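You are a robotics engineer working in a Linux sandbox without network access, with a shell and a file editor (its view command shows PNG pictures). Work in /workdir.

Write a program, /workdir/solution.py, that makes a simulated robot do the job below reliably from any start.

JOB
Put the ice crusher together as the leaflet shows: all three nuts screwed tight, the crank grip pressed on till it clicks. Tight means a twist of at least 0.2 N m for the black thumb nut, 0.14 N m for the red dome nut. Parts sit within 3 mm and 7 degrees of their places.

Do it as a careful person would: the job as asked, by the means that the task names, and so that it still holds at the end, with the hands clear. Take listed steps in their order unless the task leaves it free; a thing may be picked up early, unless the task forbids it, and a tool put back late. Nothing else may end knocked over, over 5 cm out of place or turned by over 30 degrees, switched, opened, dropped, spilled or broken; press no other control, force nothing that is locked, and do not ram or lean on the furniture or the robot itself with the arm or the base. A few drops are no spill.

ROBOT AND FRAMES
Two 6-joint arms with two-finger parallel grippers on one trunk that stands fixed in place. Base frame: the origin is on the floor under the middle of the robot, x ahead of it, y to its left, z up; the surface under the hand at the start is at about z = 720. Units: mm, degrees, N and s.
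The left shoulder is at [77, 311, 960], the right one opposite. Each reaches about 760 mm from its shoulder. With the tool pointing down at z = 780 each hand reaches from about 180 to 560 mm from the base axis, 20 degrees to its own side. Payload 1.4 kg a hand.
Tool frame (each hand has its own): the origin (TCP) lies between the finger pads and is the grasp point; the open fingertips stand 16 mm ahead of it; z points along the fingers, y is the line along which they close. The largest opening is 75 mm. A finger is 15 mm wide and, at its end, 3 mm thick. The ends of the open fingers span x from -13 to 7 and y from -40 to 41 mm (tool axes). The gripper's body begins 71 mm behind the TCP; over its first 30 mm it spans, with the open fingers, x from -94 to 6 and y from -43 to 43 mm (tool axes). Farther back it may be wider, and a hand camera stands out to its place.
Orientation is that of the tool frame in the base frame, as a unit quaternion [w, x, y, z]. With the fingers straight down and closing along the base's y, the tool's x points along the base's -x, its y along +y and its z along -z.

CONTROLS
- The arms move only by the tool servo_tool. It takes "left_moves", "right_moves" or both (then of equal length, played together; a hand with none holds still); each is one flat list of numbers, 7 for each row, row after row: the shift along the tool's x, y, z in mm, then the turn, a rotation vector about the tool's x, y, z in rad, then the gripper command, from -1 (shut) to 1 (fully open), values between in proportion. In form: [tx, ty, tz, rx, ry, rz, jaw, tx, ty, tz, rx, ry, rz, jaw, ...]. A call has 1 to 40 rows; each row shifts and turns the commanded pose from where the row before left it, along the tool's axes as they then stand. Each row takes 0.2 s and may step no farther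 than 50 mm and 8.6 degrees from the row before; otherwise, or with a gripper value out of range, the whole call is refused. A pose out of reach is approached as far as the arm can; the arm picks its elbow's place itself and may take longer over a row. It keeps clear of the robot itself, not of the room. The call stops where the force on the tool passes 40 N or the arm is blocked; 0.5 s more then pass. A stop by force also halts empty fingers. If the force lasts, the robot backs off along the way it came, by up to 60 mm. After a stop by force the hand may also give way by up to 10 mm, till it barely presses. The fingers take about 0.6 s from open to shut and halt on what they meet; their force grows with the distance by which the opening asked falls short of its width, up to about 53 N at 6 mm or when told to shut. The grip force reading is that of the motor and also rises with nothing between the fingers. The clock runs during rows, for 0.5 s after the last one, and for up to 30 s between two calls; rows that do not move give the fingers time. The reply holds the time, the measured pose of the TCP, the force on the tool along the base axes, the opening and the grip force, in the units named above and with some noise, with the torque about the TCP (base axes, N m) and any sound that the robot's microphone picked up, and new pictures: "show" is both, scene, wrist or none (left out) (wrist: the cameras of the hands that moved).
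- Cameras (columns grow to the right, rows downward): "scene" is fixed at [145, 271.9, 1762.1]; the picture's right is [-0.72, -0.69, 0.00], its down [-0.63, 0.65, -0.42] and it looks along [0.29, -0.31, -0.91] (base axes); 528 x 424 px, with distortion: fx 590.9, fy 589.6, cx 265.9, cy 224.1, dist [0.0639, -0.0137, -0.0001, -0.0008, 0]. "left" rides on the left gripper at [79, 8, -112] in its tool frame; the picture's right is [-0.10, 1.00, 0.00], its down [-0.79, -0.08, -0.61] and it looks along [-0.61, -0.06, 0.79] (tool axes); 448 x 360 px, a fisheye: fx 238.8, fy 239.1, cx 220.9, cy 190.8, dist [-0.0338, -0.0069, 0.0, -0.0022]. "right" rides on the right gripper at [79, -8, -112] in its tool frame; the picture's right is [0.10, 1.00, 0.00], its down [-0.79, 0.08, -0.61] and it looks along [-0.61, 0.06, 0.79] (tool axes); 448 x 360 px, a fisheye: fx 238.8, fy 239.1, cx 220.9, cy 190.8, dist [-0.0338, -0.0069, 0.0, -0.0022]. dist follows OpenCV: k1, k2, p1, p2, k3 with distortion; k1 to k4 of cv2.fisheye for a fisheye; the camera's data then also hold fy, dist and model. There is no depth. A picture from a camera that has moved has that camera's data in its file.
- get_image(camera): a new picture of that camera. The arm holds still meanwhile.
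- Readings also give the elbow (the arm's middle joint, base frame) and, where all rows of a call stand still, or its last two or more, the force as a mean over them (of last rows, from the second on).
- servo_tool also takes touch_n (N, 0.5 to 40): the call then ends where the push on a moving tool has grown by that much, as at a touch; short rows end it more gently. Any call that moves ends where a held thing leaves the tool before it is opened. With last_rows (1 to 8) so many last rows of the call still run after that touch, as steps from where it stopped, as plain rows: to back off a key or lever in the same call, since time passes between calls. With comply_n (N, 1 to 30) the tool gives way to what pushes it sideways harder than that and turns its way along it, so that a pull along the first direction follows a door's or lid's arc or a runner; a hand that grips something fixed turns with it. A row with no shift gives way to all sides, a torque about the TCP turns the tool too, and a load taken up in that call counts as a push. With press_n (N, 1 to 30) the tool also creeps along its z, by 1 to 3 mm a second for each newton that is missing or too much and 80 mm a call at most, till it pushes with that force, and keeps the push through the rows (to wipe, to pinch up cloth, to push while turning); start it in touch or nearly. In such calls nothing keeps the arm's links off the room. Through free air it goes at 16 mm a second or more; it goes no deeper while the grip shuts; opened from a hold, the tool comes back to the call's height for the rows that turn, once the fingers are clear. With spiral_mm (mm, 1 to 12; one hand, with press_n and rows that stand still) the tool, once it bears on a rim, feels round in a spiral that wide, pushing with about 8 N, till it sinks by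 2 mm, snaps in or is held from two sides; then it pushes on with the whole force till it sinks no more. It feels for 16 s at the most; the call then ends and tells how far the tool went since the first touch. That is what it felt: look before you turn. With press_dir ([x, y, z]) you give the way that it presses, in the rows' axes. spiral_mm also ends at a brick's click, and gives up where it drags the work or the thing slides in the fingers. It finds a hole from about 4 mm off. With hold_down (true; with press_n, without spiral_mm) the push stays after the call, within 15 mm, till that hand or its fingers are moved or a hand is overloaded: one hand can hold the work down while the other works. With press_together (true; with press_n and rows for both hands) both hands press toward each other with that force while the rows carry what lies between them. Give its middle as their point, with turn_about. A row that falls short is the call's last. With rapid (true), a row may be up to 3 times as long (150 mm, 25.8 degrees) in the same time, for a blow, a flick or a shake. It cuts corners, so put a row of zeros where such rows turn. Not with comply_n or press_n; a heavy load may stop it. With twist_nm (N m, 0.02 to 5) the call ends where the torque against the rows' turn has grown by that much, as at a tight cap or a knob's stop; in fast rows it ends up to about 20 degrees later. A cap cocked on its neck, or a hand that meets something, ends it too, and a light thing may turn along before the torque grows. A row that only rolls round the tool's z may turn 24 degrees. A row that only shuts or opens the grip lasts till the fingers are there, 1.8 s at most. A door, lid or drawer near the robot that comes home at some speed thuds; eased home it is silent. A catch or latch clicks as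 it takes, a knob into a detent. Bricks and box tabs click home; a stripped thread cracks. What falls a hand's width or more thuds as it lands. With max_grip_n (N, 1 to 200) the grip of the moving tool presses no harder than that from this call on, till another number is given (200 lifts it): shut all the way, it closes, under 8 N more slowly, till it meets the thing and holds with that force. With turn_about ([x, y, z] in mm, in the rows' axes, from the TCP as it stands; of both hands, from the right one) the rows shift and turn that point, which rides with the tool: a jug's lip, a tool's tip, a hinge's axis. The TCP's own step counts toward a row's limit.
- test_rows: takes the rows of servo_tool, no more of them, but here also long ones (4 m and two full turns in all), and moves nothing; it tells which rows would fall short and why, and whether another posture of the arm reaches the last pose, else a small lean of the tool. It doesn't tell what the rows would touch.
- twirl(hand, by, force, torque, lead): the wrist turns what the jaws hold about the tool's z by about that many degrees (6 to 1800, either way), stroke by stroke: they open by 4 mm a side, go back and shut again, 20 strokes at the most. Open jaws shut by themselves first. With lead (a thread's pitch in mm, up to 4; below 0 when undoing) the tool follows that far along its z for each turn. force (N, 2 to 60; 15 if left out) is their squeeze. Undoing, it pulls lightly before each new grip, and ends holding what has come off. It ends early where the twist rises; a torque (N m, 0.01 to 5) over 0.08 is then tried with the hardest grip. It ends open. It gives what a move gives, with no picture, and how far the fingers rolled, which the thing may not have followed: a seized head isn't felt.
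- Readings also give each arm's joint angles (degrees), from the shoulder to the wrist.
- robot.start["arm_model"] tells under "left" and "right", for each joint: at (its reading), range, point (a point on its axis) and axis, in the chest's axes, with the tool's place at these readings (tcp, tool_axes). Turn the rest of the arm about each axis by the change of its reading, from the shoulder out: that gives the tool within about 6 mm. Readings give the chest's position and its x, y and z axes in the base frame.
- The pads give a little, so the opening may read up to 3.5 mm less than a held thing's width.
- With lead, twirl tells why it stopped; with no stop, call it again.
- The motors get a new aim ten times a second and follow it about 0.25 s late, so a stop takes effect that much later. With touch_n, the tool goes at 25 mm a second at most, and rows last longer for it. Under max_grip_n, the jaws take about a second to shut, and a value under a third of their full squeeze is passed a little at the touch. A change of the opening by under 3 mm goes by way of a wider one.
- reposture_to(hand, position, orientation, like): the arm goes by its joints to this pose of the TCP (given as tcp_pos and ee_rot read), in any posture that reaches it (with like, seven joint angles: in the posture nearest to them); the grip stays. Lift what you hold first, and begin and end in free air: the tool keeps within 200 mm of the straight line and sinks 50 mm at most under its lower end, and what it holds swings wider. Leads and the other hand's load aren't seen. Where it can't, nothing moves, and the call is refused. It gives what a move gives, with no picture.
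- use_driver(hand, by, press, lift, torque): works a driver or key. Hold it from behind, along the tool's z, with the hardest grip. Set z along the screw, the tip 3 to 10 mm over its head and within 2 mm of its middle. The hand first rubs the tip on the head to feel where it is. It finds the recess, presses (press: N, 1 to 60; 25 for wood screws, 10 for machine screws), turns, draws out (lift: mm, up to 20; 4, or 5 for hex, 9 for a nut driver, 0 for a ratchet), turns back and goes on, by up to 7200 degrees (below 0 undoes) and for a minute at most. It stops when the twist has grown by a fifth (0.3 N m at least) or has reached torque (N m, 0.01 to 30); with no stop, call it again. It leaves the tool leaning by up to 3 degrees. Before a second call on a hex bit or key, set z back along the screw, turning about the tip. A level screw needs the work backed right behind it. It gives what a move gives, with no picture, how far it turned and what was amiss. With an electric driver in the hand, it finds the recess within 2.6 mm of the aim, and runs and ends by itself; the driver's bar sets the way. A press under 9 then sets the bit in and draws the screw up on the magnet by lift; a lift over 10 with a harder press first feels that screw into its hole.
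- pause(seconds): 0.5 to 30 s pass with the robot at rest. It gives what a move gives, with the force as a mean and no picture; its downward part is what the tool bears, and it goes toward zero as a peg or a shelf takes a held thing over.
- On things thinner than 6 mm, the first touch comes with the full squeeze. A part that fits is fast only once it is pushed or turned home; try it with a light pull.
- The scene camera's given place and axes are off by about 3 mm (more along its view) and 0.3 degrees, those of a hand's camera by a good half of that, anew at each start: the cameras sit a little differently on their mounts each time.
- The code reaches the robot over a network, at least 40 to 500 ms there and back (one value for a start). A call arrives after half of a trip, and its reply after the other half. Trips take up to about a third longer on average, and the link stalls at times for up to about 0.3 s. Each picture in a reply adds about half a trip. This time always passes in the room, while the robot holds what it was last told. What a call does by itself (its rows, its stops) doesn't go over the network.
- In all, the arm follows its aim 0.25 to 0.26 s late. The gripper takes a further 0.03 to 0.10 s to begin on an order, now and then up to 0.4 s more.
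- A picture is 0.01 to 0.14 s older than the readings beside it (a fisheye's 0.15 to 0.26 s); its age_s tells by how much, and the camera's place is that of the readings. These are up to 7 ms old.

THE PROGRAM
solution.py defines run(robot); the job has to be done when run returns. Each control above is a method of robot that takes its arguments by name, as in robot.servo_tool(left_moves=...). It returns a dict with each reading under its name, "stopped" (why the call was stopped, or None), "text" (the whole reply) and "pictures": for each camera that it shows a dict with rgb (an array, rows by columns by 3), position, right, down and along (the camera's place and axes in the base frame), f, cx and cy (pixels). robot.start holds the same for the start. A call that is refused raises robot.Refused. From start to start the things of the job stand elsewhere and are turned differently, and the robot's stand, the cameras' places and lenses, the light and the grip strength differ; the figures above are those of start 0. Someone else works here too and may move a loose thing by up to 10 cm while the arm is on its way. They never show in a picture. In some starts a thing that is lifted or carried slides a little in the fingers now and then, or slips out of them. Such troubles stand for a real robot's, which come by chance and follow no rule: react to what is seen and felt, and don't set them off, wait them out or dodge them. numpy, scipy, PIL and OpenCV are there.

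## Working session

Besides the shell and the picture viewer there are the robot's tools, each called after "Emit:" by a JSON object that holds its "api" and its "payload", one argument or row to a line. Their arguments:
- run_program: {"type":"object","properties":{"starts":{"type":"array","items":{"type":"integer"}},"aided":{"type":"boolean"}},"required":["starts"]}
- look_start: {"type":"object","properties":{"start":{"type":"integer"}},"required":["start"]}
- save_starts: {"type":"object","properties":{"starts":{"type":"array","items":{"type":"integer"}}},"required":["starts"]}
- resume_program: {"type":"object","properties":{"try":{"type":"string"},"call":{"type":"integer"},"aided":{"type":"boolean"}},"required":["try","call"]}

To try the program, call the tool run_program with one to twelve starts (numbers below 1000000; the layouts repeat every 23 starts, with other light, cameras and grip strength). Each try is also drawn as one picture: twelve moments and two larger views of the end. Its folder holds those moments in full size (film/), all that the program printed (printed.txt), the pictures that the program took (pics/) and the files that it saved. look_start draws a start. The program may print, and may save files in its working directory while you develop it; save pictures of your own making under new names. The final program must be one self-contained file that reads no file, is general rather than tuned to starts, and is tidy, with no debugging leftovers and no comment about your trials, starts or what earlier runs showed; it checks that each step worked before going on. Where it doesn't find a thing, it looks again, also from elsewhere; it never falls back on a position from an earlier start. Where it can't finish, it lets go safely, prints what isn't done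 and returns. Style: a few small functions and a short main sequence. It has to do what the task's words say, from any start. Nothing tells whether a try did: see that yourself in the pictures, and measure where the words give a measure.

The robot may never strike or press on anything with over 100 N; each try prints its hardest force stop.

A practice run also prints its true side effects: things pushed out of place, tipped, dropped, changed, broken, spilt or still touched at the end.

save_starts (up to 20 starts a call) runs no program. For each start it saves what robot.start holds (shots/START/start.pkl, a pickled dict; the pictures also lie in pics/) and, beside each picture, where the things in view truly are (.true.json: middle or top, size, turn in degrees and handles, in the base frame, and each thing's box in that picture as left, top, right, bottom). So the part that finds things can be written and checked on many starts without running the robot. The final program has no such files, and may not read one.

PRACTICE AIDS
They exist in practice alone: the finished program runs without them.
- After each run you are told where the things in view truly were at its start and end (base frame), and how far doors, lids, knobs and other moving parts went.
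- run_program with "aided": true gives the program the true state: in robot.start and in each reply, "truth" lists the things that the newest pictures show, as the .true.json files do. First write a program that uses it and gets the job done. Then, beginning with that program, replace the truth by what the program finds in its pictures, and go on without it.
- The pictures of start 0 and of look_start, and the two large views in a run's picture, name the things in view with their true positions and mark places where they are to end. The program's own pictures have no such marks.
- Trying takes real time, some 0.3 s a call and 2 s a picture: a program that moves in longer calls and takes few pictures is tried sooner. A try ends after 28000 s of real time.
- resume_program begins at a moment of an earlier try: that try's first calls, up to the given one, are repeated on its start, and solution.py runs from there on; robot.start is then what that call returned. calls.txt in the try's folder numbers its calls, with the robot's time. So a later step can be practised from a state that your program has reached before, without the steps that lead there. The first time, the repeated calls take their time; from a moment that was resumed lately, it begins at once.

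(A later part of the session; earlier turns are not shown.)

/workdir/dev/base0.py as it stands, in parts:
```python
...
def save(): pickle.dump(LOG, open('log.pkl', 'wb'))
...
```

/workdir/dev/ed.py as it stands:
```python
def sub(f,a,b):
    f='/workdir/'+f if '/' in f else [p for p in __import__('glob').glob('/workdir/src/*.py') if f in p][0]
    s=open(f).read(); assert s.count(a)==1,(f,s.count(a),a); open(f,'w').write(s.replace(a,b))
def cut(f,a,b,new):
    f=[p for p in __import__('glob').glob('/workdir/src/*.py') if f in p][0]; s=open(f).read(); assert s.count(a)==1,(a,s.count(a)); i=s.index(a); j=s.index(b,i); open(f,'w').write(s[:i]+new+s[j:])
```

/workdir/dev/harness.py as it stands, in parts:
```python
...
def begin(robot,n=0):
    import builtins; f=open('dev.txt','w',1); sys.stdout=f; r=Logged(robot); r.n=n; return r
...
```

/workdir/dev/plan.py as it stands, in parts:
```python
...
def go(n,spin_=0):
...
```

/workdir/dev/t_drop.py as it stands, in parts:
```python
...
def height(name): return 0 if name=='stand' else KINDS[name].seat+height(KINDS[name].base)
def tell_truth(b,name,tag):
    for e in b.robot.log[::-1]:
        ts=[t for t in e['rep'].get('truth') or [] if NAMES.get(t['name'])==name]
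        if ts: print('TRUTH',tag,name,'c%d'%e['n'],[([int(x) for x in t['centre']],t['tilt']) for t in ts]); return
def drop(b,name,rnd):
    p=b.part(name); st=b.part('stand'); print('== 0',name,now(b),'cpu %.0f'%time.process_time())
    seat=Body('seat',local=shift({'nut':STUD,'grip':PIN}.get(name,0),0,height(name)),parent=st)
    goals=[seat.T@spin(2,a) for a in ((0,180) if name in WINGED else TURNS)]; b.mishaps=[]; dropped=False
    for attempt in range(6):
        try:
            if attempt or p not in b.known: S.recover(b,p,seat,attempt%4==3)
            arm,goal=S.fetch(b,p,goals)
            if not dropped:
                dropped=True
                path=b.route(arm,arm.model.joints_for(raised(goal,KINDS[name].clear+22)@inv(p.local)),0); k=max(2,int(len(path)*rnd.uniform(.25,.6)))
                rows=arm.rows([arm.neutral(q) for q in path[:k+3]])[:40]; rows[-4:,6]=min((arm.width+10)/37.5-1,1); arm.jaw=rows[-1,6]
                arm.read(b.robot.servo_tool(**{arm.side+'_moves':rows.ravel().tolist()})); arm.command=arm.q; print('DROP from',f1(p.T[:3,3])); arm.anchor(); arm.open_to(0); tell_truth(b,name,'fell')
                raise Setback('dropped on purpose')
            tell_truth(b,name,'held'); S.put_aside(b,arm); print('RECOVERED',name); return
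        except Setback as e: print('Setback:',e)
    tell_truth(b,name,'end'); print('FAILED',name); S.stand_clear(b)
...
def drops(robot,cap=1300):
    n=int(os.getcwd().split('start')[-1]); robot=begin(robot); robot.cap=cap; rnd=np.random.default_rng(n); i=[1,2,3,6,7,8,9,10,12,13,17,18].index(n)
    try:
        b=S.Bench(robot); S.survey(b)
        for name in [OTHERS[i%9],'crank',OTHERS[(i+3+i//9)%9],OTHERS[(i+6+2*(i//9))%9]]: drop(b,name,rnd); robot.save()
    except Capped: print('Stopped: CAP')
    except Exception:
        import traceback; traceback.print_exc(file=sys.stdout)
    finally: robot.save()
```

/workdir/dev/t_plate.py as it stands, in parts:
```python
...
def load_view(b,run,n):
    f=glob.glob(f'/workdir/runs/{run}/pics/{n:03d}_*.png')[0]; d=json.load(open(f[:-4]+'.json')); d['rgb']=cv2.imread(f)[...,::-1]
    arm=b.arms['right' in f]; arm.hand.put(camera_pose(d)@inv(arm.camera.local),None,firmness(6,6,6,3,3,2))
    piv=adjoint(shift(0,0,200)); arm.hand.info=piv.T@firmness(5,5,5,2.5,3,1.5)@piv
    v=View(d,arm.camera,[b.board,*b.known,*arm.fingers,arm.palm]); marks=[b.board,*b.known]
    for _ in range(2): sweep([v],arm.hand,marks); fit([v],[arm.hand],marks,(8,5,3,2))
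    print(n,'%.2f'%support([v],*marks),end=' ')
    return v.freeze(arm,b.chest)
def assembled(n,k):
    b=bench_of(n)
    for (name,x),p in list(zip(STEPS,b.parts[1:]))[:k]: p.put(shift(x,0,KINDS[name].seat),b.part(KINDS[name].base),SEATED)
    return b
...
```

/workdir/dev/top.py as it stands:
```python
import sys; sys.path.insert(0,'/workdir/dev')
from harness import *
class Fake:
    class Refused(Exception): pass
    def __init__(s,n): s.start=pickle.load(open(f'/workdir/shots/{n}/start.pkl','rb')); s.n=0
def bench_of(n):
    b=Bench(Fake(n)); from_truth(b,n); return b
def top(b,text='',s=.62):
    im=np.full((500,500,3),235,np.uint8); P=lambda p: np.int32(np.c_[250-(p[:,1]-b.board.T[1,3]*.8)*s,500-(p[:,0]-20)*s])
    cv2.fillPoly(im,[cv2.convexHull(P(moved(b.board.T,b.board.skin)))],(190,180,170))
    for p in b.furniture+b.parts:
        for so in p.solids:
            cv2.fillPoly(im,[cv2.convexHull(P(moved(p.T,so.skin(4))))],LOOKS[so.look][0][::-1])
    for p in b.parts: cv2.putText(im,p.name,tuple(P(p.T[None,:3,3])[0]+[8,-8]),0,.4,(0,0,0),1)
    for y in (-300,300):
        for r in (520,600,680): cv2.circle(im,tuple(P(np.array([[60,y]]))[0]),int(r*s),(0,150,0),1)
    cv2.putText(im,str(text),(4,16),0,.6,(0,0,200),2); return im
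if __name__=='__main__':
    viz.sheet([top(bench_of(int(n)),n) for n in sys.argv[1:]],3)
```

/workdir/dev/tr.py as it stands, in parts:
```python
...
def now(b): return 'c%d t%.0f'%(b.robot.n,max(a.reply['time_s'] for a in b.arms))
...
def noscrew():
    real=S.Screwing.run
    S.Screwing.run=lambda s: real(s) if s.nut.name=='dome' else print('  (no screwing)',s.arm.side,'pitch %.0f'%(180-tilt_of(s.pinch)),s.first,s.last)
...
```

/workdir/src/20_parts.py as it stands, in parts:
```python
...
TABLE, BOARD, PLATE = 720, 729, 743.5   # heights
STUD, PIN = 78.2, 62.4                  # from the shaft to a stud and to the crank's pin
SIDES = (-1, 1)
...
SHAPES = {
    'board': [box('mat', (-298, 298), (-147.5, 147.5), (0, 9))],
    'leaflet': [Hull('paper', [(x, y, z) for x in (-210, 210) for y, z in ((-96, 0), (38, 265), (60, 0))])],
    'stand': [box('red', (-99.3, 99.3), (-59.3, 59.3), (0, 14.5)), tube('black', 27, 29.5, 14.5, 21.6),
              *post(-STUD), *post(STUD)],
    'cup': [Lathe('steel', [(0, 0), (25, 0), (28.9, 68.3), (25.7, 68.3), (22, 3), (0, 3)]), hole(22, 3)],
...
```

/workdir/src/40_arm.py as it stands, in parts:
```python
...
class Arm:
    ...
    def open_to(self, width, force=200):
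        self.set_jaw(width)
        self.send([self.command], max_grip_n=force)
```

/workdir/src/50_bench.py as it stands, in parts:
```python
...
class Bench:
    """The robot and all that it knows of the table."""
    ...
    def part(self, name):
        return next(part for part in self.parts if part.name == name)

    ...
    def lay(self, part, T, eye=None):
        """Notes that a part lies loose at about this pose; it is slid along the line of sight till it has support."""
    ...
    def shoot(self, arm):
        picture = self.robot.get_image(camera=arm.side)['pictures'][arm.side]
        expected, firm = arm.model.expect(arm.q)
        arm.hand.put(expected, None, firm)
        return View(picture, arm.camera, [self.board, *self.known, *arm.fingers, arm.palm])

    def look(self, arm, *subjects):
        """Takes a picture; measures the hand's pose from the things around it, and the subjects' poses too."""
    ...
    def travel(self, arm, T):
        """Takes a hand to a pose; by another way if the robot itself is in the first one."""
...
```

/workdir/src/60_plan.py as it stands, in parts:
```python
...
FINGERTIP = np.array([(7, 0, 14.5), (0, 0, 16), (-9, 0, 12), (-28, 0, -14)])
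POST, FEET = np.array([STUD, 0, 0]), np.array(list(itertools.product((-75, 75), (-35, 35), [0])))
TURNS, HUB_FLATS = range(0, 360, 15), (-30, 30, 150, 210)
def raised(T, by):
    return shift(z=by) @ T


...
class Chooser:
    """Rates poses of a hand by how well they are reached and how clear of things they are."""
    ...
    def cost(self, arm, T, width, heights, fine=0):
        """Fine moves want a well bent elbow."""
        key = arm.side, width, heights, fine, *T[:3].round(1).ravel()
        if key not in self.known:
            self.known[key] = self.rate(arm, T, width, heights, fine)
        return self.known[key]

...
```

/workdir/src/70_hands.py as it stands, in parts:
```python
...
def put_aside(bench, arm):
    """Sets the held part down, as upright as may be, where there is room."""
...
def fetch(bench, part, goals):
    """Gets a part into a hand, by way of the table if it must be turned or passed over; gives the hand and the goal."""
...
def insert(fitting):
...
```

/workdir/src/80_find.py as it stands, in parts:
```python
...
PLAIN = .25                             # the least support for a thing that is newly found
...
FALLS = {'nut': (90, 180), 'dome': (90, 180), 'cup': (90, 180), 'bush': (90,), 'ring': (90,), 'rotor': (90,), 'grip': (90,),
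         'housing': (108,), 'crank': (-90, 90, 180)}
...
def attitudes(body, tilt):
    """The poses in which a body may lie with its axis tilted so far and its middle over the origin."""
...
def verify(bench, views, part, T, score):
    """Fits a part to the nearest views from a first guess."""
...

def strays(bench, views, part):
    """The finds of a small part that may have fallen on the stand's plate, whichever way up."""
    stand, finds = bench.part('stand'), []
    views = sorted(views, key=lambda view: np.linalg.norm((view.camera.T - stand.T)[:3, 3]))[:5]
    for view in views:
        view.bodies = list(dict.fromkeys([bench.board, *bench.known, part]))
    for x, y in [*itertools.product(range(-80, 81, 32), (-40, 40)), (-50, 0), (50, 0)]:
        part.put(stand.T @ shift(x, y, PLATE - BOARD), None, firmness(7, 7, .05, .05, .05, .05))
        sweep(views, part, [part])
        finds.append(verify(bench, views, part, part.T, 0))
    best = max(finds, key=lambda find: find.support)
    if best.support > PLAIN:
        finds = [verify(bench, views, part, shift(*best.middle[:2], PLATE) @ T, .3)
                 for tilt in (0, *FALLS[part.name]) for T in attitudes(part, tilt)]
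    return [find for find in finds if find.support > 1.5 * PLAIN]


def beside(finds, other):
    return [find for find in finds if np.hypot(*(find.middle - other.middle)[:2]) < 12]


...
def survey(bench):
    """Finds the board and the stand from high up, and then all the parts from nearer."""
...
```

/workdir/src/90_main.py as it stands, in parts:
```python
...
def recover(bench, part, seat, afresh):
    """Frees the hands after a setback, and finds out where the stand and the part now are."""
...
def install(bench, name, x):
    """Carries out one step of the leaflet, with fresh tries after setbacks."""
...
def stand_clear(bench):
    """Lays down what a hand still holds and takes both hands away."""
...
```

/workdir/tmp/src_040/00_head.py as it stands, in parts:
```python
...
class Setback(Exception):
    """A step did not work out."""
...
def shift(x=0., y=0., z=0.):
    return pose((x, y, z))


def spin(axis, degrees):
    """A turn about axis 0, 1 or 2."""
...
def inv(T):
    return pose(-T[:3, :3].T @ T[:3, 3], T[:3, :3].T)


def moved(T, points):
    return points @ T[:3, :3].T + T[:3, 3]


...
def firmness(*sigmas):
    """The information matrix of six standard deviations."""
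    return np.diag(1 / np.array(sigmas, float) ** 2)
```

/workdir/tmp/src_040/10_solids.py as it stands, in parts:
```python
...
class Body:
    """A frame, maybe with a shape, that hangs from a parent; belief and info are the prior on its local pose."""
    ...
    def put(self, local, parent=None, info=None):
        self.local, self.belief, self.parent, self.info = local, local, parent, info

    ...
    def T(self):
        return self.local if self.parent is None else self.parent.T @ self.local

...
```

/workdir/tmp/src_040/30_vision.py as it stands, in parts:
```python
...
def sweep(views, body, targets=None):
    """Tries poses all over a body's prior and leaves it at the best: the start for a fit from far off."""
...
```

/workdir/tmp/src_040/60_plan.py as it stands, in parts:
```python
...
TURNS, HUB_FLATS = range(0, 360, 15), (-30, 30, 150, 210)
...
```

View /workdir/tmp/m.png

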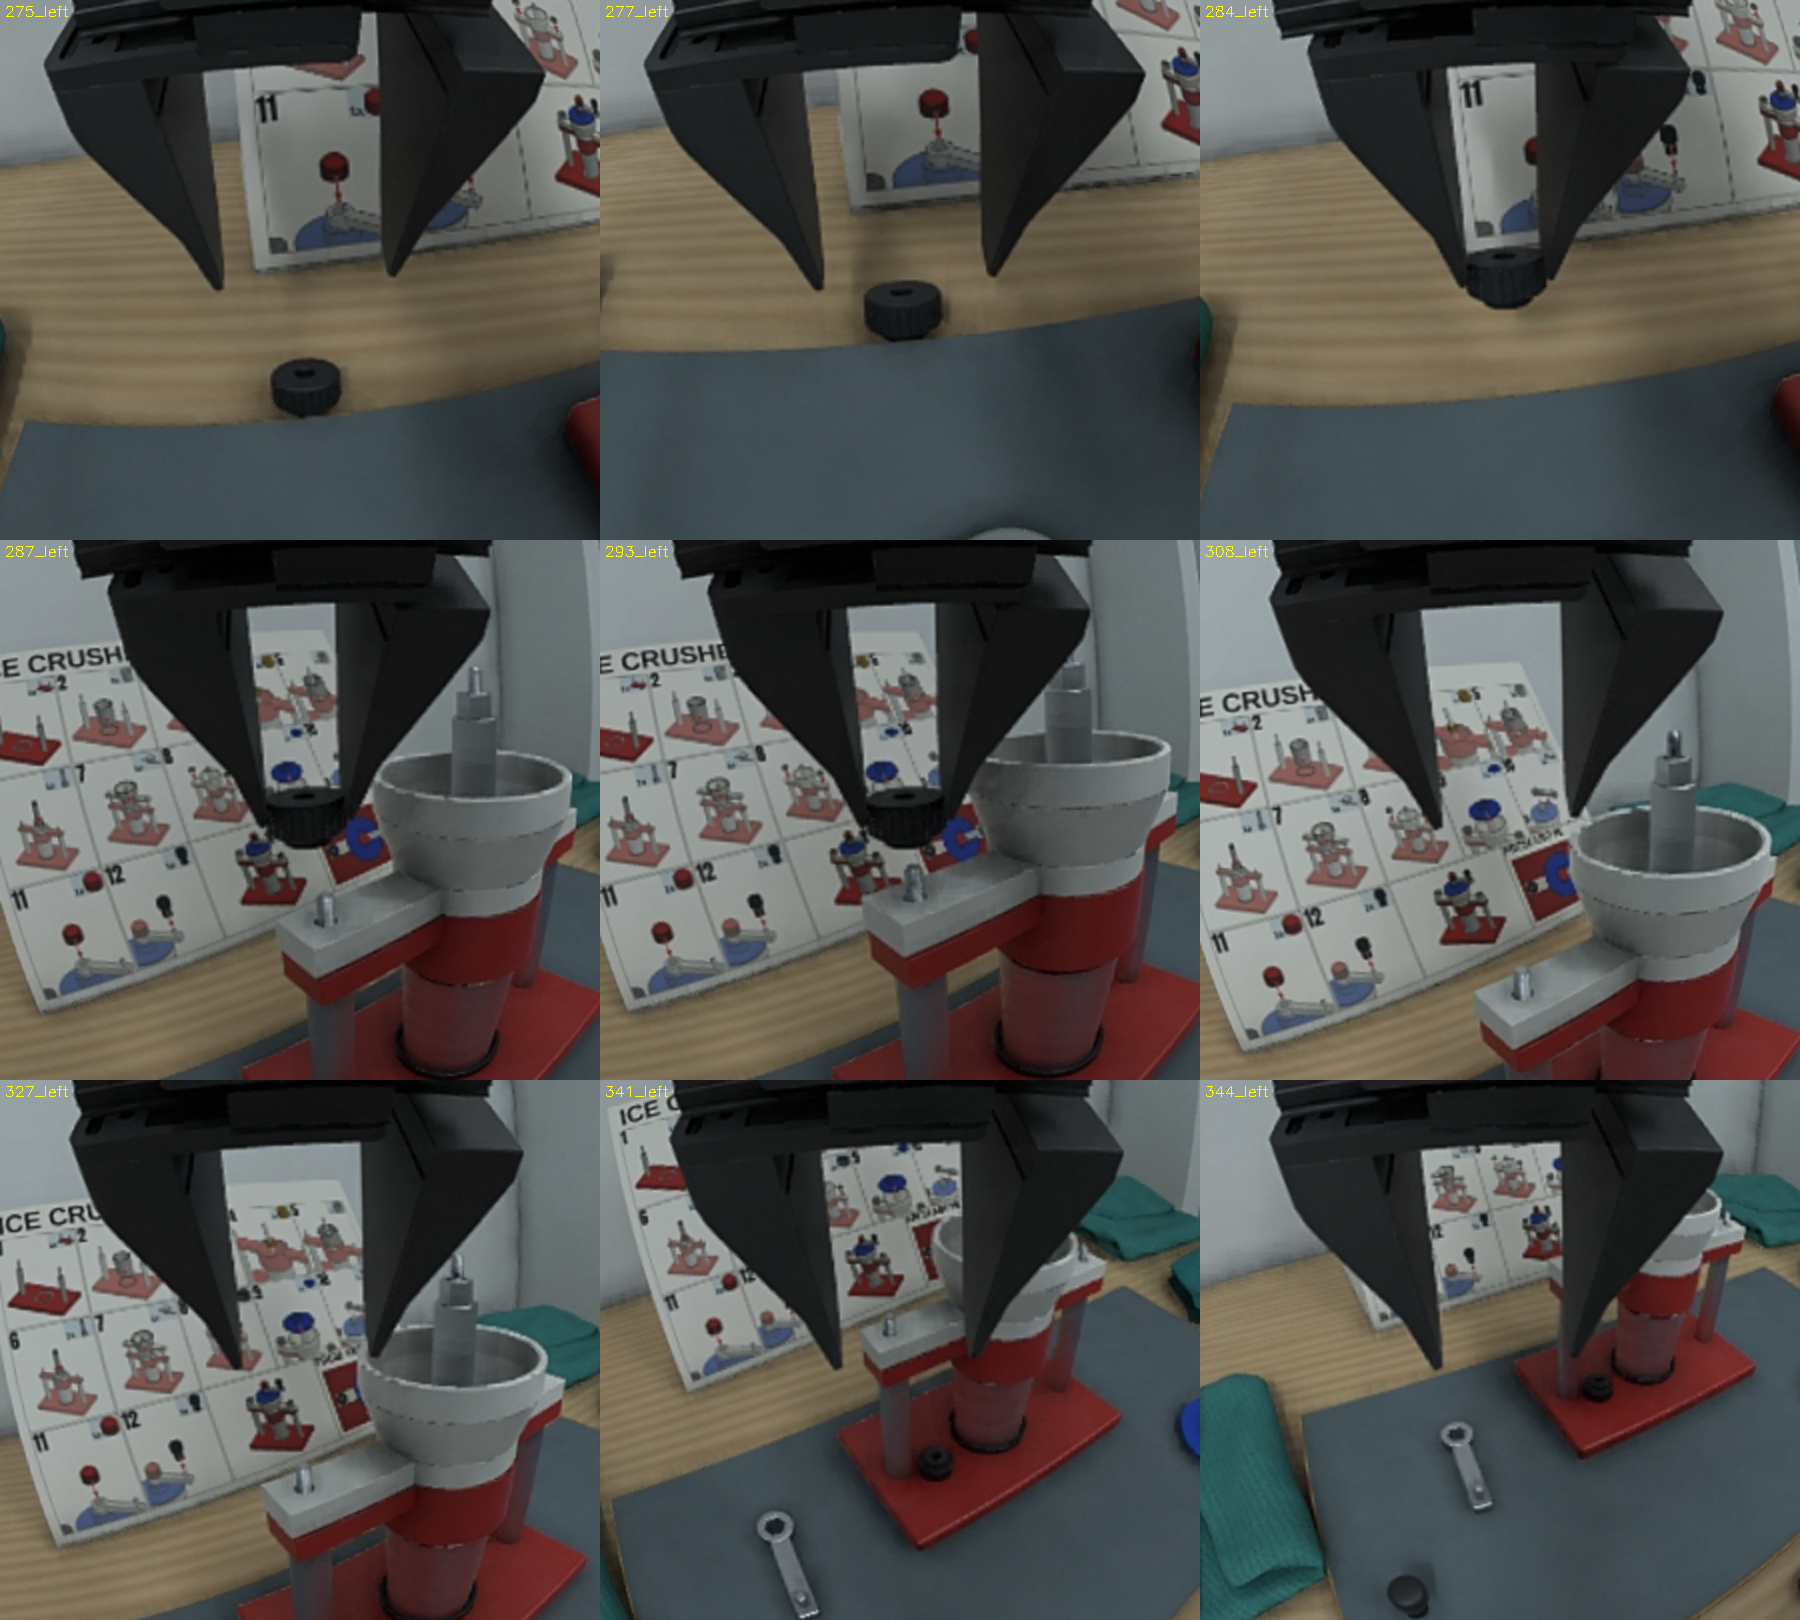

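```bash
cd /workdir; cat runs/03[0-9]*/dev.txt runs/03[0-9]*/printed.txt runs/040*/printed.txt 2>/dev/null | grep -E "^Setback" | sort | uniq -c | sort -rn | head -50; echo; for f in runs/03*/dev.txt runs/03*/printed.txt; do grep -H -E "(nut|dome|grip) (does not sit|has come|has slipped)" $f | uniq -c; done; ls -d runs/03* | cut -c6-8 | uniq -c
```

```text
     44 Setback: dropped on purpose
     26 Setback: the nut is nowhere to be seen.
     17 Setback: no hand can take the crank
     15 Setback: no hand can take the crank.
     13 Setback: the fingers missed the nut.
     10 Setback: the grip does not click.
      9 Setback: the crank does not go on.
      8 Setback: the nut does not get tight.
      8 Setback: the crank is not where it should be.
      8 Setback: the crank is not where it should be
      7 Setback: the nut is not where it should be.
      7 Setback: the lid does not sit right.
      6 Setback: the fingers missed the crank
      6 Setback: the bush is not where it should be.
      5 Setback: the rotor is not where it should be.
      5 Setback: the bush is nowhere to be seen.
      5 Setback: no hand can take the housing
      4 Setback: the hopper has missed the studs.
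      4 Setback: the fingers missed the bush.
      4 Setback: the crank is nowhere to be seen
      4 Setback: the bush is not where it should be
      3 Setback: the right arm fell short.
      3 Setback: the lid is not where it should be.
      3 Setback: the fingers missed the cup
      3 Setback: the dome is not where it should be.
      3 Setback: the cup has slipped out.
      2 Setback: the stand is not where it should be.
      2 Setback: the rotor is nowhere to be seen
      2 Setback: the rotor has slipped out.
      2 Setback: the nut does not sit right.
      2 Setback: the lid is nowhere to be seen
      2 Setback: the hopper is not where it should be.
      2 Setback: the fingers missed the lid.
      2 Setback: the fingers missed the crank.
      2 Setback: the crank has slipped.
      2 Setback: the crank has slipped out.
      1 Setback: the rotor is not where it should be
      1 Setback: the rotor did not come up.
      1 Setback: the ring is not where it should be.
      1 Setback: the right arm fell short
      1 Setback: the nut has slipped.
      1 Setback: the nut does not go on.
      1 Setback: the lid is not where it should be
      1 Setback: the lid did not come up
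      1 Setback: the left arm fell short.
      1 Setback: the housing is not where it should be.
      1 Setback: the housing is not where it should be
      1 Setback: the housing did not come up
      1 Setback: the grip is not where it should be.
      1 Setback: the fingers missed the ring.

      1 runs/031_start3/dev.txt:Setback: the dome has slipped out.
      1 runs/033_start20/dev.txt:Setback: the nut has slipped.
      1 030
     12 031
      1 032
     12 033
     12 034
     12 035
      1 036
     12 037
      2 038
     12 039
```

```bash
cd /workdir; cat > dev/t_plate2.py <<'EOF'
from t_plate import *
for run,n,k,ns in [('040_start60',14,2,(147,150,153)),('040_start60',14,2,(169,174,177,181)),('040_start66',20,5,(417,423,426,429)),('040_start66',20,5,(495,500,503,506)),('040_start66',20,8,(951,956,960,965)),('040_start54',8,8,(593,598,601,606)),('040_start54',8,9,(798,801,804,807)),('040_start62',16,9,(969,974,977,980))]:
    b=assembled(n,k); st=b.part('stand')
    V=[load_view(b,run,n) for n in ns]
    for name in ('nut','dome','grip','bush'):
        q=Body(name,SHAPES[name]); R=[]; real=S.verify; S.verify=lambda *a:(R.append(real(*a)),R[-1])[1]; F=strays(b,V,q); S.verify=real
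        f=max(R,key=lambda f:f.support); print('|',name,'%.2f e%.0f'%(f.support,f.edges),moved(inv(st.T),f.middle)[:2].round(),end=' ')
    print()
EOF
cd dev; python3 t_plate2.py
```

```text
147 0.71 150 0.70 153 0.78 Traceback (most recent call last):
  File "/workdir/dev/t_plate2.py", line 6, in <module>
    q=Body(name,SHAPES[name]); R=[]; real=S.verify; S.verify=lambda *a:(R.append(real(*a)),R[-1])[1]; F=strays(b,V,q); S.verify=real
                                                                                                        ~~~~~~^^^^^^^
  File "/workdir/src/80_find.py", line 117, in strays
    sweep(views, part, [part])
    ~~~~~^^^^^^^^^^^^^^^^^^^^^
  File "/workdir/src/30_vision.py", line 167, in sweep
    outlines = [Outline(v, [b for b in v.bodies if b.solids and (targets is None or b in targets)], 5) for v in views]
                ~~~~~~~^^^^^^^^^^^^^^^^^^^^^^^^^^^^^^^^^^^^^^^^^^^^^^^^^^^^^^^^^^^^^^^^^^^^^^^^^^^^^^^
  File "/workdir/src/30_vision.py", line 100, in __init__
    points, tangents, owner = np.vstack(points), np.vstack(tangents), np.concatenate(owner)
                              ~~~~~~~~~^^^^^^^^
    return _nx.concatenate(arrs, 0, dtype=dtype, casting=casting)
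           ~~~~~~~~~~~~~~~^^^^^^^^^^^^^^^^^^^^^^^^^^^^^^^^^^^^^^^
ValueError: need at least one array to concatenate
```

```bash
cd /workdir/dev; sed -i 's/q=Body(name,SHAPES\[name\]); R/q=Body(name,SHAPES[name]); b.parts.append(q); R/; s/S.verify=real$/S.verify=real; b.parts.pop()/' t_plate2.py; python3 t_plate2.py
```

```text
147 0.71 150 0.70 153 0.78 | nut 0.21 e-3 [ -9. -25.] | dome 0.55 e6 [  6. -16.] | grip 0.70 e10 [ -2. -13.] | bush 0.19 e0 [  8. -17.] 
169 0.60 174 0.68 177 0.71 181 0.67 | nut 0.37 e3 [ 10. -14.] | dome 0.50 e4 [-10. -14.] | grip 0.67 e16 [  1. -15.] | bush 0.19 e-1 [ -8. -18.] 
417 0.54 423 0.42 426 0.57 429 0.38 | nut 0.45 e6 [ -6. -18.] | dome 0.39 e3 [  6. -17.] | grip 0.50 e9 [ -9. -11.] | bush 0.35 e2 [ -4. -19.] 
495 0.54 500 0.41 503 0.57 506 0.39 | nut 0.17 e-5 [60. 55.] | dome 0.38 e4 [  5. -18.] | grip 0.20 e1 [-13.  40.] | bush 0.30 e1 [ -3. -19.] 
951 0.66 956 0.53 960 0.65 965 0.72 | nut 0.52 e6 [ -8. -16.] | dome 0.31 e1 [ -8. -17.] | grip 0.21 e1 [-13.  39.] | bush 0.34 e2 [ -8. -18.] 
593 0.67 598 0.61 601 0.64 606 0.66 | nut 0.56 e5 [ 6. 16.] | dome 0.44 e5 [-3. 18.] | grip 0.39 e2 [ 16. -40.] | bush 0.48 e4 [ 8. 18.] 
798 0.53 801 0.59 804 0.48 807 0.48 | nut 0.50 e4 [ 2. 16.] | dome 0.40 e4 [-91.  50.] | grip 0.56 e10 [ 2. 13.] | bush 0.12 e-13 [-94.  52.] 
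969 0.55 974 0.54 977 0.53 980 0.53 | nut 0.33 e3 [ 19. -35.] | dome 0.21 e-4 [ 56. -20.] | grip 0.37 e3 [ 13. -18.] | bush 0.29 e1 [45. 57.] 
```

```bash
cd /workdir; cat > tmp/e3.py <<'EOF'
import sys; sys.path.insert(0,'/workdir/dev')
from ed import *
cut('80_','''def strays(bench, views, part):''','''def beside(''','''def strays(bench, views, part):
    """The finds of a small part that may have fallen on the stand's plate, beside the cup."""
    stand, finds = bench.part('stand'), []
    views = sorted(views, key=lambda view: np.linalg.norm((view.camera.T - stand.T)[:3, 3]))[:5]
    for view in views:
        view.bodies = list(dict.fromkeys([bench.board, *bench.known, part]))
    for x, y in [*itertools.product(range(-80, 81, 32), (-40, 40)), (-50, 0), (50, 0)]:
        part.put(stand.T @ shift(x, y, PLATE - BOARD), None, firmness(7, 7, .05, .05, .05, .05))
        sweep(views, part, [part])
        finds.append(verify(bench, views, part, part.T, 0))
    best = max(finds, key=lambda find: find.edges - 99 * (np.hypot(*(find.middle - stand.T[:3, 3])[:2]) < 36))
    finds = [verify(bench, views, part, shift(*best.middle[:2], PLATE) @ T, 0)
             for tilt in (0, *FALLS[part.name]) for T in attitudes(part, tilt)]
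    return [find for find in finds if find.support > 1.6 * PLAIN and find.edges > 8]


''')
EOF
python3 tmp/e3.py; cd dev; sed -i "s/f=max(R,key=lambda f:f.support)/f=max(R[14:],key=lambda f:f.edges)/" t_plate2.py; (python3 t_plate2.py > ../tmp/a.txt &) ; python3 t_plate.py; sleep 25; cat ../tmp/a.txt
```

```text
[array([582. , 199. , 722.5]), array([ 237., -107.,  720.])]
327 0.56 330 0.59 336 0.49 strays 2.2s [(np.float64(0.42), 12, 1), (np.float64(0.5), 23, 178)]
True [469.2   70.63 758.54] 177.93545467496105
dome false best 0.42
grip false best 0.33
[array([582. , 199. , 722.5]), array([ 237., -107.,  720.])]
350 0.51 353 0.47 356 0.54 359 0.59 strays 2.7s []
True [586.04 154.29 740.26] 90.62616948598382
dome false best 0.51
grip false best 0.23
[array([582. , 199. , 722.5]), array([ 237., -107.,  720.])]
327 0.56 330 0.59 336 0.49 341 0.66 344 0.65 350 0.51 353 0.47 356 0.54 359 0.59 strays 3.6s [(np.float64(0.48), 18, 1), (np.float64(0.4), 10, 93), (np.float64(0.55), 29, 178)]
True [469.46  70.23 758.51] 178.09012791526567
dome false best 0.43
grip false best 0.30
```

```bash
cd /workdir; sleep 20; cat tmp/a.txt; cat > dev/t_fix.py <<'EOF'
from t_drop import *
def onto_plate(b,name,x,y,high):
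    p=min((p for p in b.parts if p.name==name and p.parent is None),key=lambda p:np.linalg.norm(p.T[:2,3]-[400,0])); st=b.part('stand'); print('== 0 plate',name,now(b))
    sg=np.sign(st.T[:2,1]@st.T[:2,3]); seat=Body('seat',local=shift({'nut':STUD,'grip':PIN}.get(name,0),0,height(name)),parent=st)
    goals=[seat.T@spin(2,a) for a in TURNS]; b.mishaps=[]; dropped=False
    for attempt in range(5):
        try:
            if attempt or p not in b.known: S.recover(b,p,seat,attempt%4==3)
            arm,goal=S.fetch(b,p,goals)
            if not dropped:
                ch=S.Chooser(b,p); opts=[st.T@shift(sx*x,y*sg,14.5+high)@spin(2,a)@inv(p.local) for a in TURNS for sx in SIDES]
                T=min(opts,key=lambda T:ch.cost(arm,T,40,(0,30)))
                if ch.cost(arm,T,40,(0,30))==np.inf: print('no drop'); S.put_aside(b,arm); return
                dropped=True; b.travel(arm,raised(T,25)); b.look(arm); arm.go(T); arm.open_to(arm.width+10); arm.go(raised(T,30)); arm.open_to(0); b.shoot(arm); tell_truth(b,name,'fell')
                raise Setback('dropped on purpose')
            tell_truth(b,name,'held'); S.put_aside(b,arm); print('RECOVERED',name); return
        except Setback as e: print('Setback:',e)
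    tell_truth(b,name,'end'); print('FAILED',name); S.stand_clear(b)
def fixes(robot):
    n=int(os.getcwd().split('start')[-1]); robot=begin(robot); robot.cap=1300; L=n%23
    try:
        b=S.Bench(robot); S.survey(b); S.install(b,'cup',0)
        if L in(19,4,11,15): tell_truth(b,'board','end'); return S.stand_clear(b)
        S.install(b,'housing',0); S.install(b,'hopper',0)
        if L==5:
            nuts=[p for p in b.parts if p.name=='nut']; p=min(nuts,key=lambda p:p.T[0,3]); other=nuts[p is nuts[0]]; b.parts.remove(other); b.furniture.append(other)
            b.lay(p,shift(*moved(p.T,p.middle))); noscrew(); S.install(b,'nut',STUD*np.sign((inv(b.part('stand').T)@p.T)[0,3])); tell_truth(b,'nut','end')
        else:
            for name,x,y in {0:[('nut',70,-36),('grip',30,-42)],1:[('dome',75,-38),('nut',45,-30)],18:[('nut',80,36),('dome',20,-45)]}[L]: onto_plate(b,name,x,y,12)
        S.stand_clear(b)
    except Capped: print('Stopped: CAP')
    except Exception:
        import traceback; traceback.print_exc(file=sys.stdout)
    finally: robot.save()
EOF
cat > solution.py <<'EOF'
import sys; sys.path.insert(0,'/workdir/dev')
from t_fix import *
def run(robot): fixes(robot)
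EOF
cd dev; python3 plan.py 19 4 11 15 2>&1 | sed 's/ DRAG/\nDRAG/g' | cut -c1-150; python3 -c "print([ (n,n%23) for n in (1031,1054,1077,1040,1063,1035,1036,1053)])"
```

```text
147 0.71 150 0.70 153 0.78 | nut 0.00 e0 [-48.  40.] | dome 0.42 e4 [ 92. -51.] | grip 0.00 e0 [-80.  40.] | bush 0.00 e0 [-80.  40.] 
169 0.60 174 0.68 177 0.71 181 0.67 | nut 0.00 e0 [-78.  40.] | dome 0.37 e4 [ 93. -52.] | grip 0.00 e-0 [-78.  40.] | bush 0.00 e0 [-80.  40.] 
417 0.54 423 0.42 426 0.57 429 0.38 | nut 0.24 e1 [-16.  40.] | dome 0.16 e-0 [-17.  38.] | grip 0.22 e0 [-14.  43.] | bush 0.00 e0 [-16.  40.] 
495 0.54 500 0.41 503 0.57 506 0.39 | nut 0.23 e1 [-16.  40.] | dome 0.17 e0 [-16.  38.] | grip 0.22 e0 [-14.  43.] | bush 0.00 e0 [-16.  40.] 
951 0.66 956 0.53 960 0.65 965 0.72 | nut 0.23 e1 [-15.  39.] | dome 0.28 e1 [ 77. -56.] | grip 0.23 e0 [-14.  42.] | bush 0.00 e-0 [-16.  40.] 
593 0.67 598 0.61 601 0.64 606 0.66 | nut 0.21 e1 [ 15. -41.] | dome 0.30 e1 [77. -2.] | grip 0.32 e2 [ 16. -40.] | bush 0.10 e0 [ 17. -40.] 
798 0.53 801 0.59 804 0.48 807 0.48 | nut 0.00 e0 [ 16. -40.] | dome 0.40 e4 [-91.  50.] | grip 0.09 e-0 [  8. -45.] | bush 0.00 e0 [ 16. -40.] 
969 0.55 974 0.54 977 0.53 980 0.53 | nut 0.33 e3 [ 19. -35.] | dome 0.00 e0 [-48.  40.] | grip 0.00 e0 [-48.  40.] | bush 0.29 e1 [45. 57.] 
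== 19 rotor:l30 J3 113 DOWN [401 -64 729] tilt 0 nut:r30 J3 88 DOWN [401 66 729] tilt 0 crank:l30 J3 85 DOWN [416 169 729] tilt 0
DRAG [644 1] > [589 -2] -175 r 42 z105 [29. 49. 76. 13.  5. -5.]
DRAG [589 -2] > [558 -4] -176 r 30 z86 [33. 48. 77. 25.  1. -2.]
DRAG [558 -4] > [532 14] 24 l 52 z59 [-22.  68.  56.  10. -26.  22.]
DRAG [532 14] > [514 35] 45 l 42 z60 [-23.  57.  72.  10.  -8.   9.]
DRAG [514 35] > [501 64] 63 l 30 z86 [-22.  52.  70.  28.  -4.   7.] cup:l42 J3 64/107 housing:l30 J3 72/69 bush:l30 J3 135/68 ring:l42 J3 143/100 rot
== 4 rotor:l15 J3 94 DOWN [295 14 729] tilt 0 crank:l42 J3 137 DOWN [303 64 729] tilt 0
DRAG [501 22] > [477 40] 86 l 30 z106 [-22.  42.  83.  26.  -8.  14.]
DRAG [477 40] > [449 65] 102 l 30 z86 [-22.  33. 103.  14.  -6.  10.]
DRAG [449 65] > [432 64] -90 r 30 z86 [35. 40. 91. 19.  4. -6.] grip:r28 J3 68 DOWN [251 -38 729] tilt 0 cup:l15 J3 144/88 housing:l15 J3 110/71 bush:
== 11 rotor:r42 J3 96 DOWN [401 40 729] tilt 0
DRAG [582 14] > [553 12] -110 r 42 z60 [ 21.  52.  80.   8.  16. -18.]
DRAG [553 12] > [519 3] -127 r 30 z86 [ 26.  46.  81.  24.   7. -13.]
DRAG [519 3] > [495 13] 72 l 30 z86 [-24.  53.  67.  30.  -6.  11.] RAKE nut l [-16.  93.  30.  -1.  -4. -88.] nut:l52 J3 48 DOWN [401 -90 729] tilt 0
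== 15 crank:l30 J3 97 DOWN [409 -14 729] tilt 0
DRAG [637 32] > [589 48] 148 l 30 z106 [-23.  53.  64.  34.  -1.   2.]
DRAG [589 48] > [557 46] -51 r 52 z104 [27. 64. 52. 11.  1. -1.]
DRAG [557 46] > [531 37] -72 r 42 z60 [ 26.  61.  64.  14.   8. -10.]
DRAG [531 37] > [505 19] -91 r 30 z86 [28. 54. 66. 30.  3. -5.] cup:l30 J3 107/80 housing:l42 J3 88/85 bush:l42 J3 161/81 ring:l42 J3 146/92 rotor:l42
[(1031, 19), (1054, 19), (1077, 19), (1040, 5), (1063, 5), (1035, 0), (1036, 1), (1053, 18)]
```

```bash
cd /workdir; sed -i 's/product((-75, 75), (-35, 35), \[0\])/product((-82, 82), (-30, 30), [0])/' src/60_plan.py; grep -n FEET src/60_plan.py
```

```text
6:POST, FEET = np.array([STUD, 0, 0]), np.array(list(itertools.product((-82, 82), (-30, 30), [0])))
294:    tips = (90,) if bench.ground(moved(stand.T, FEET)).min() < BOARD else None
```

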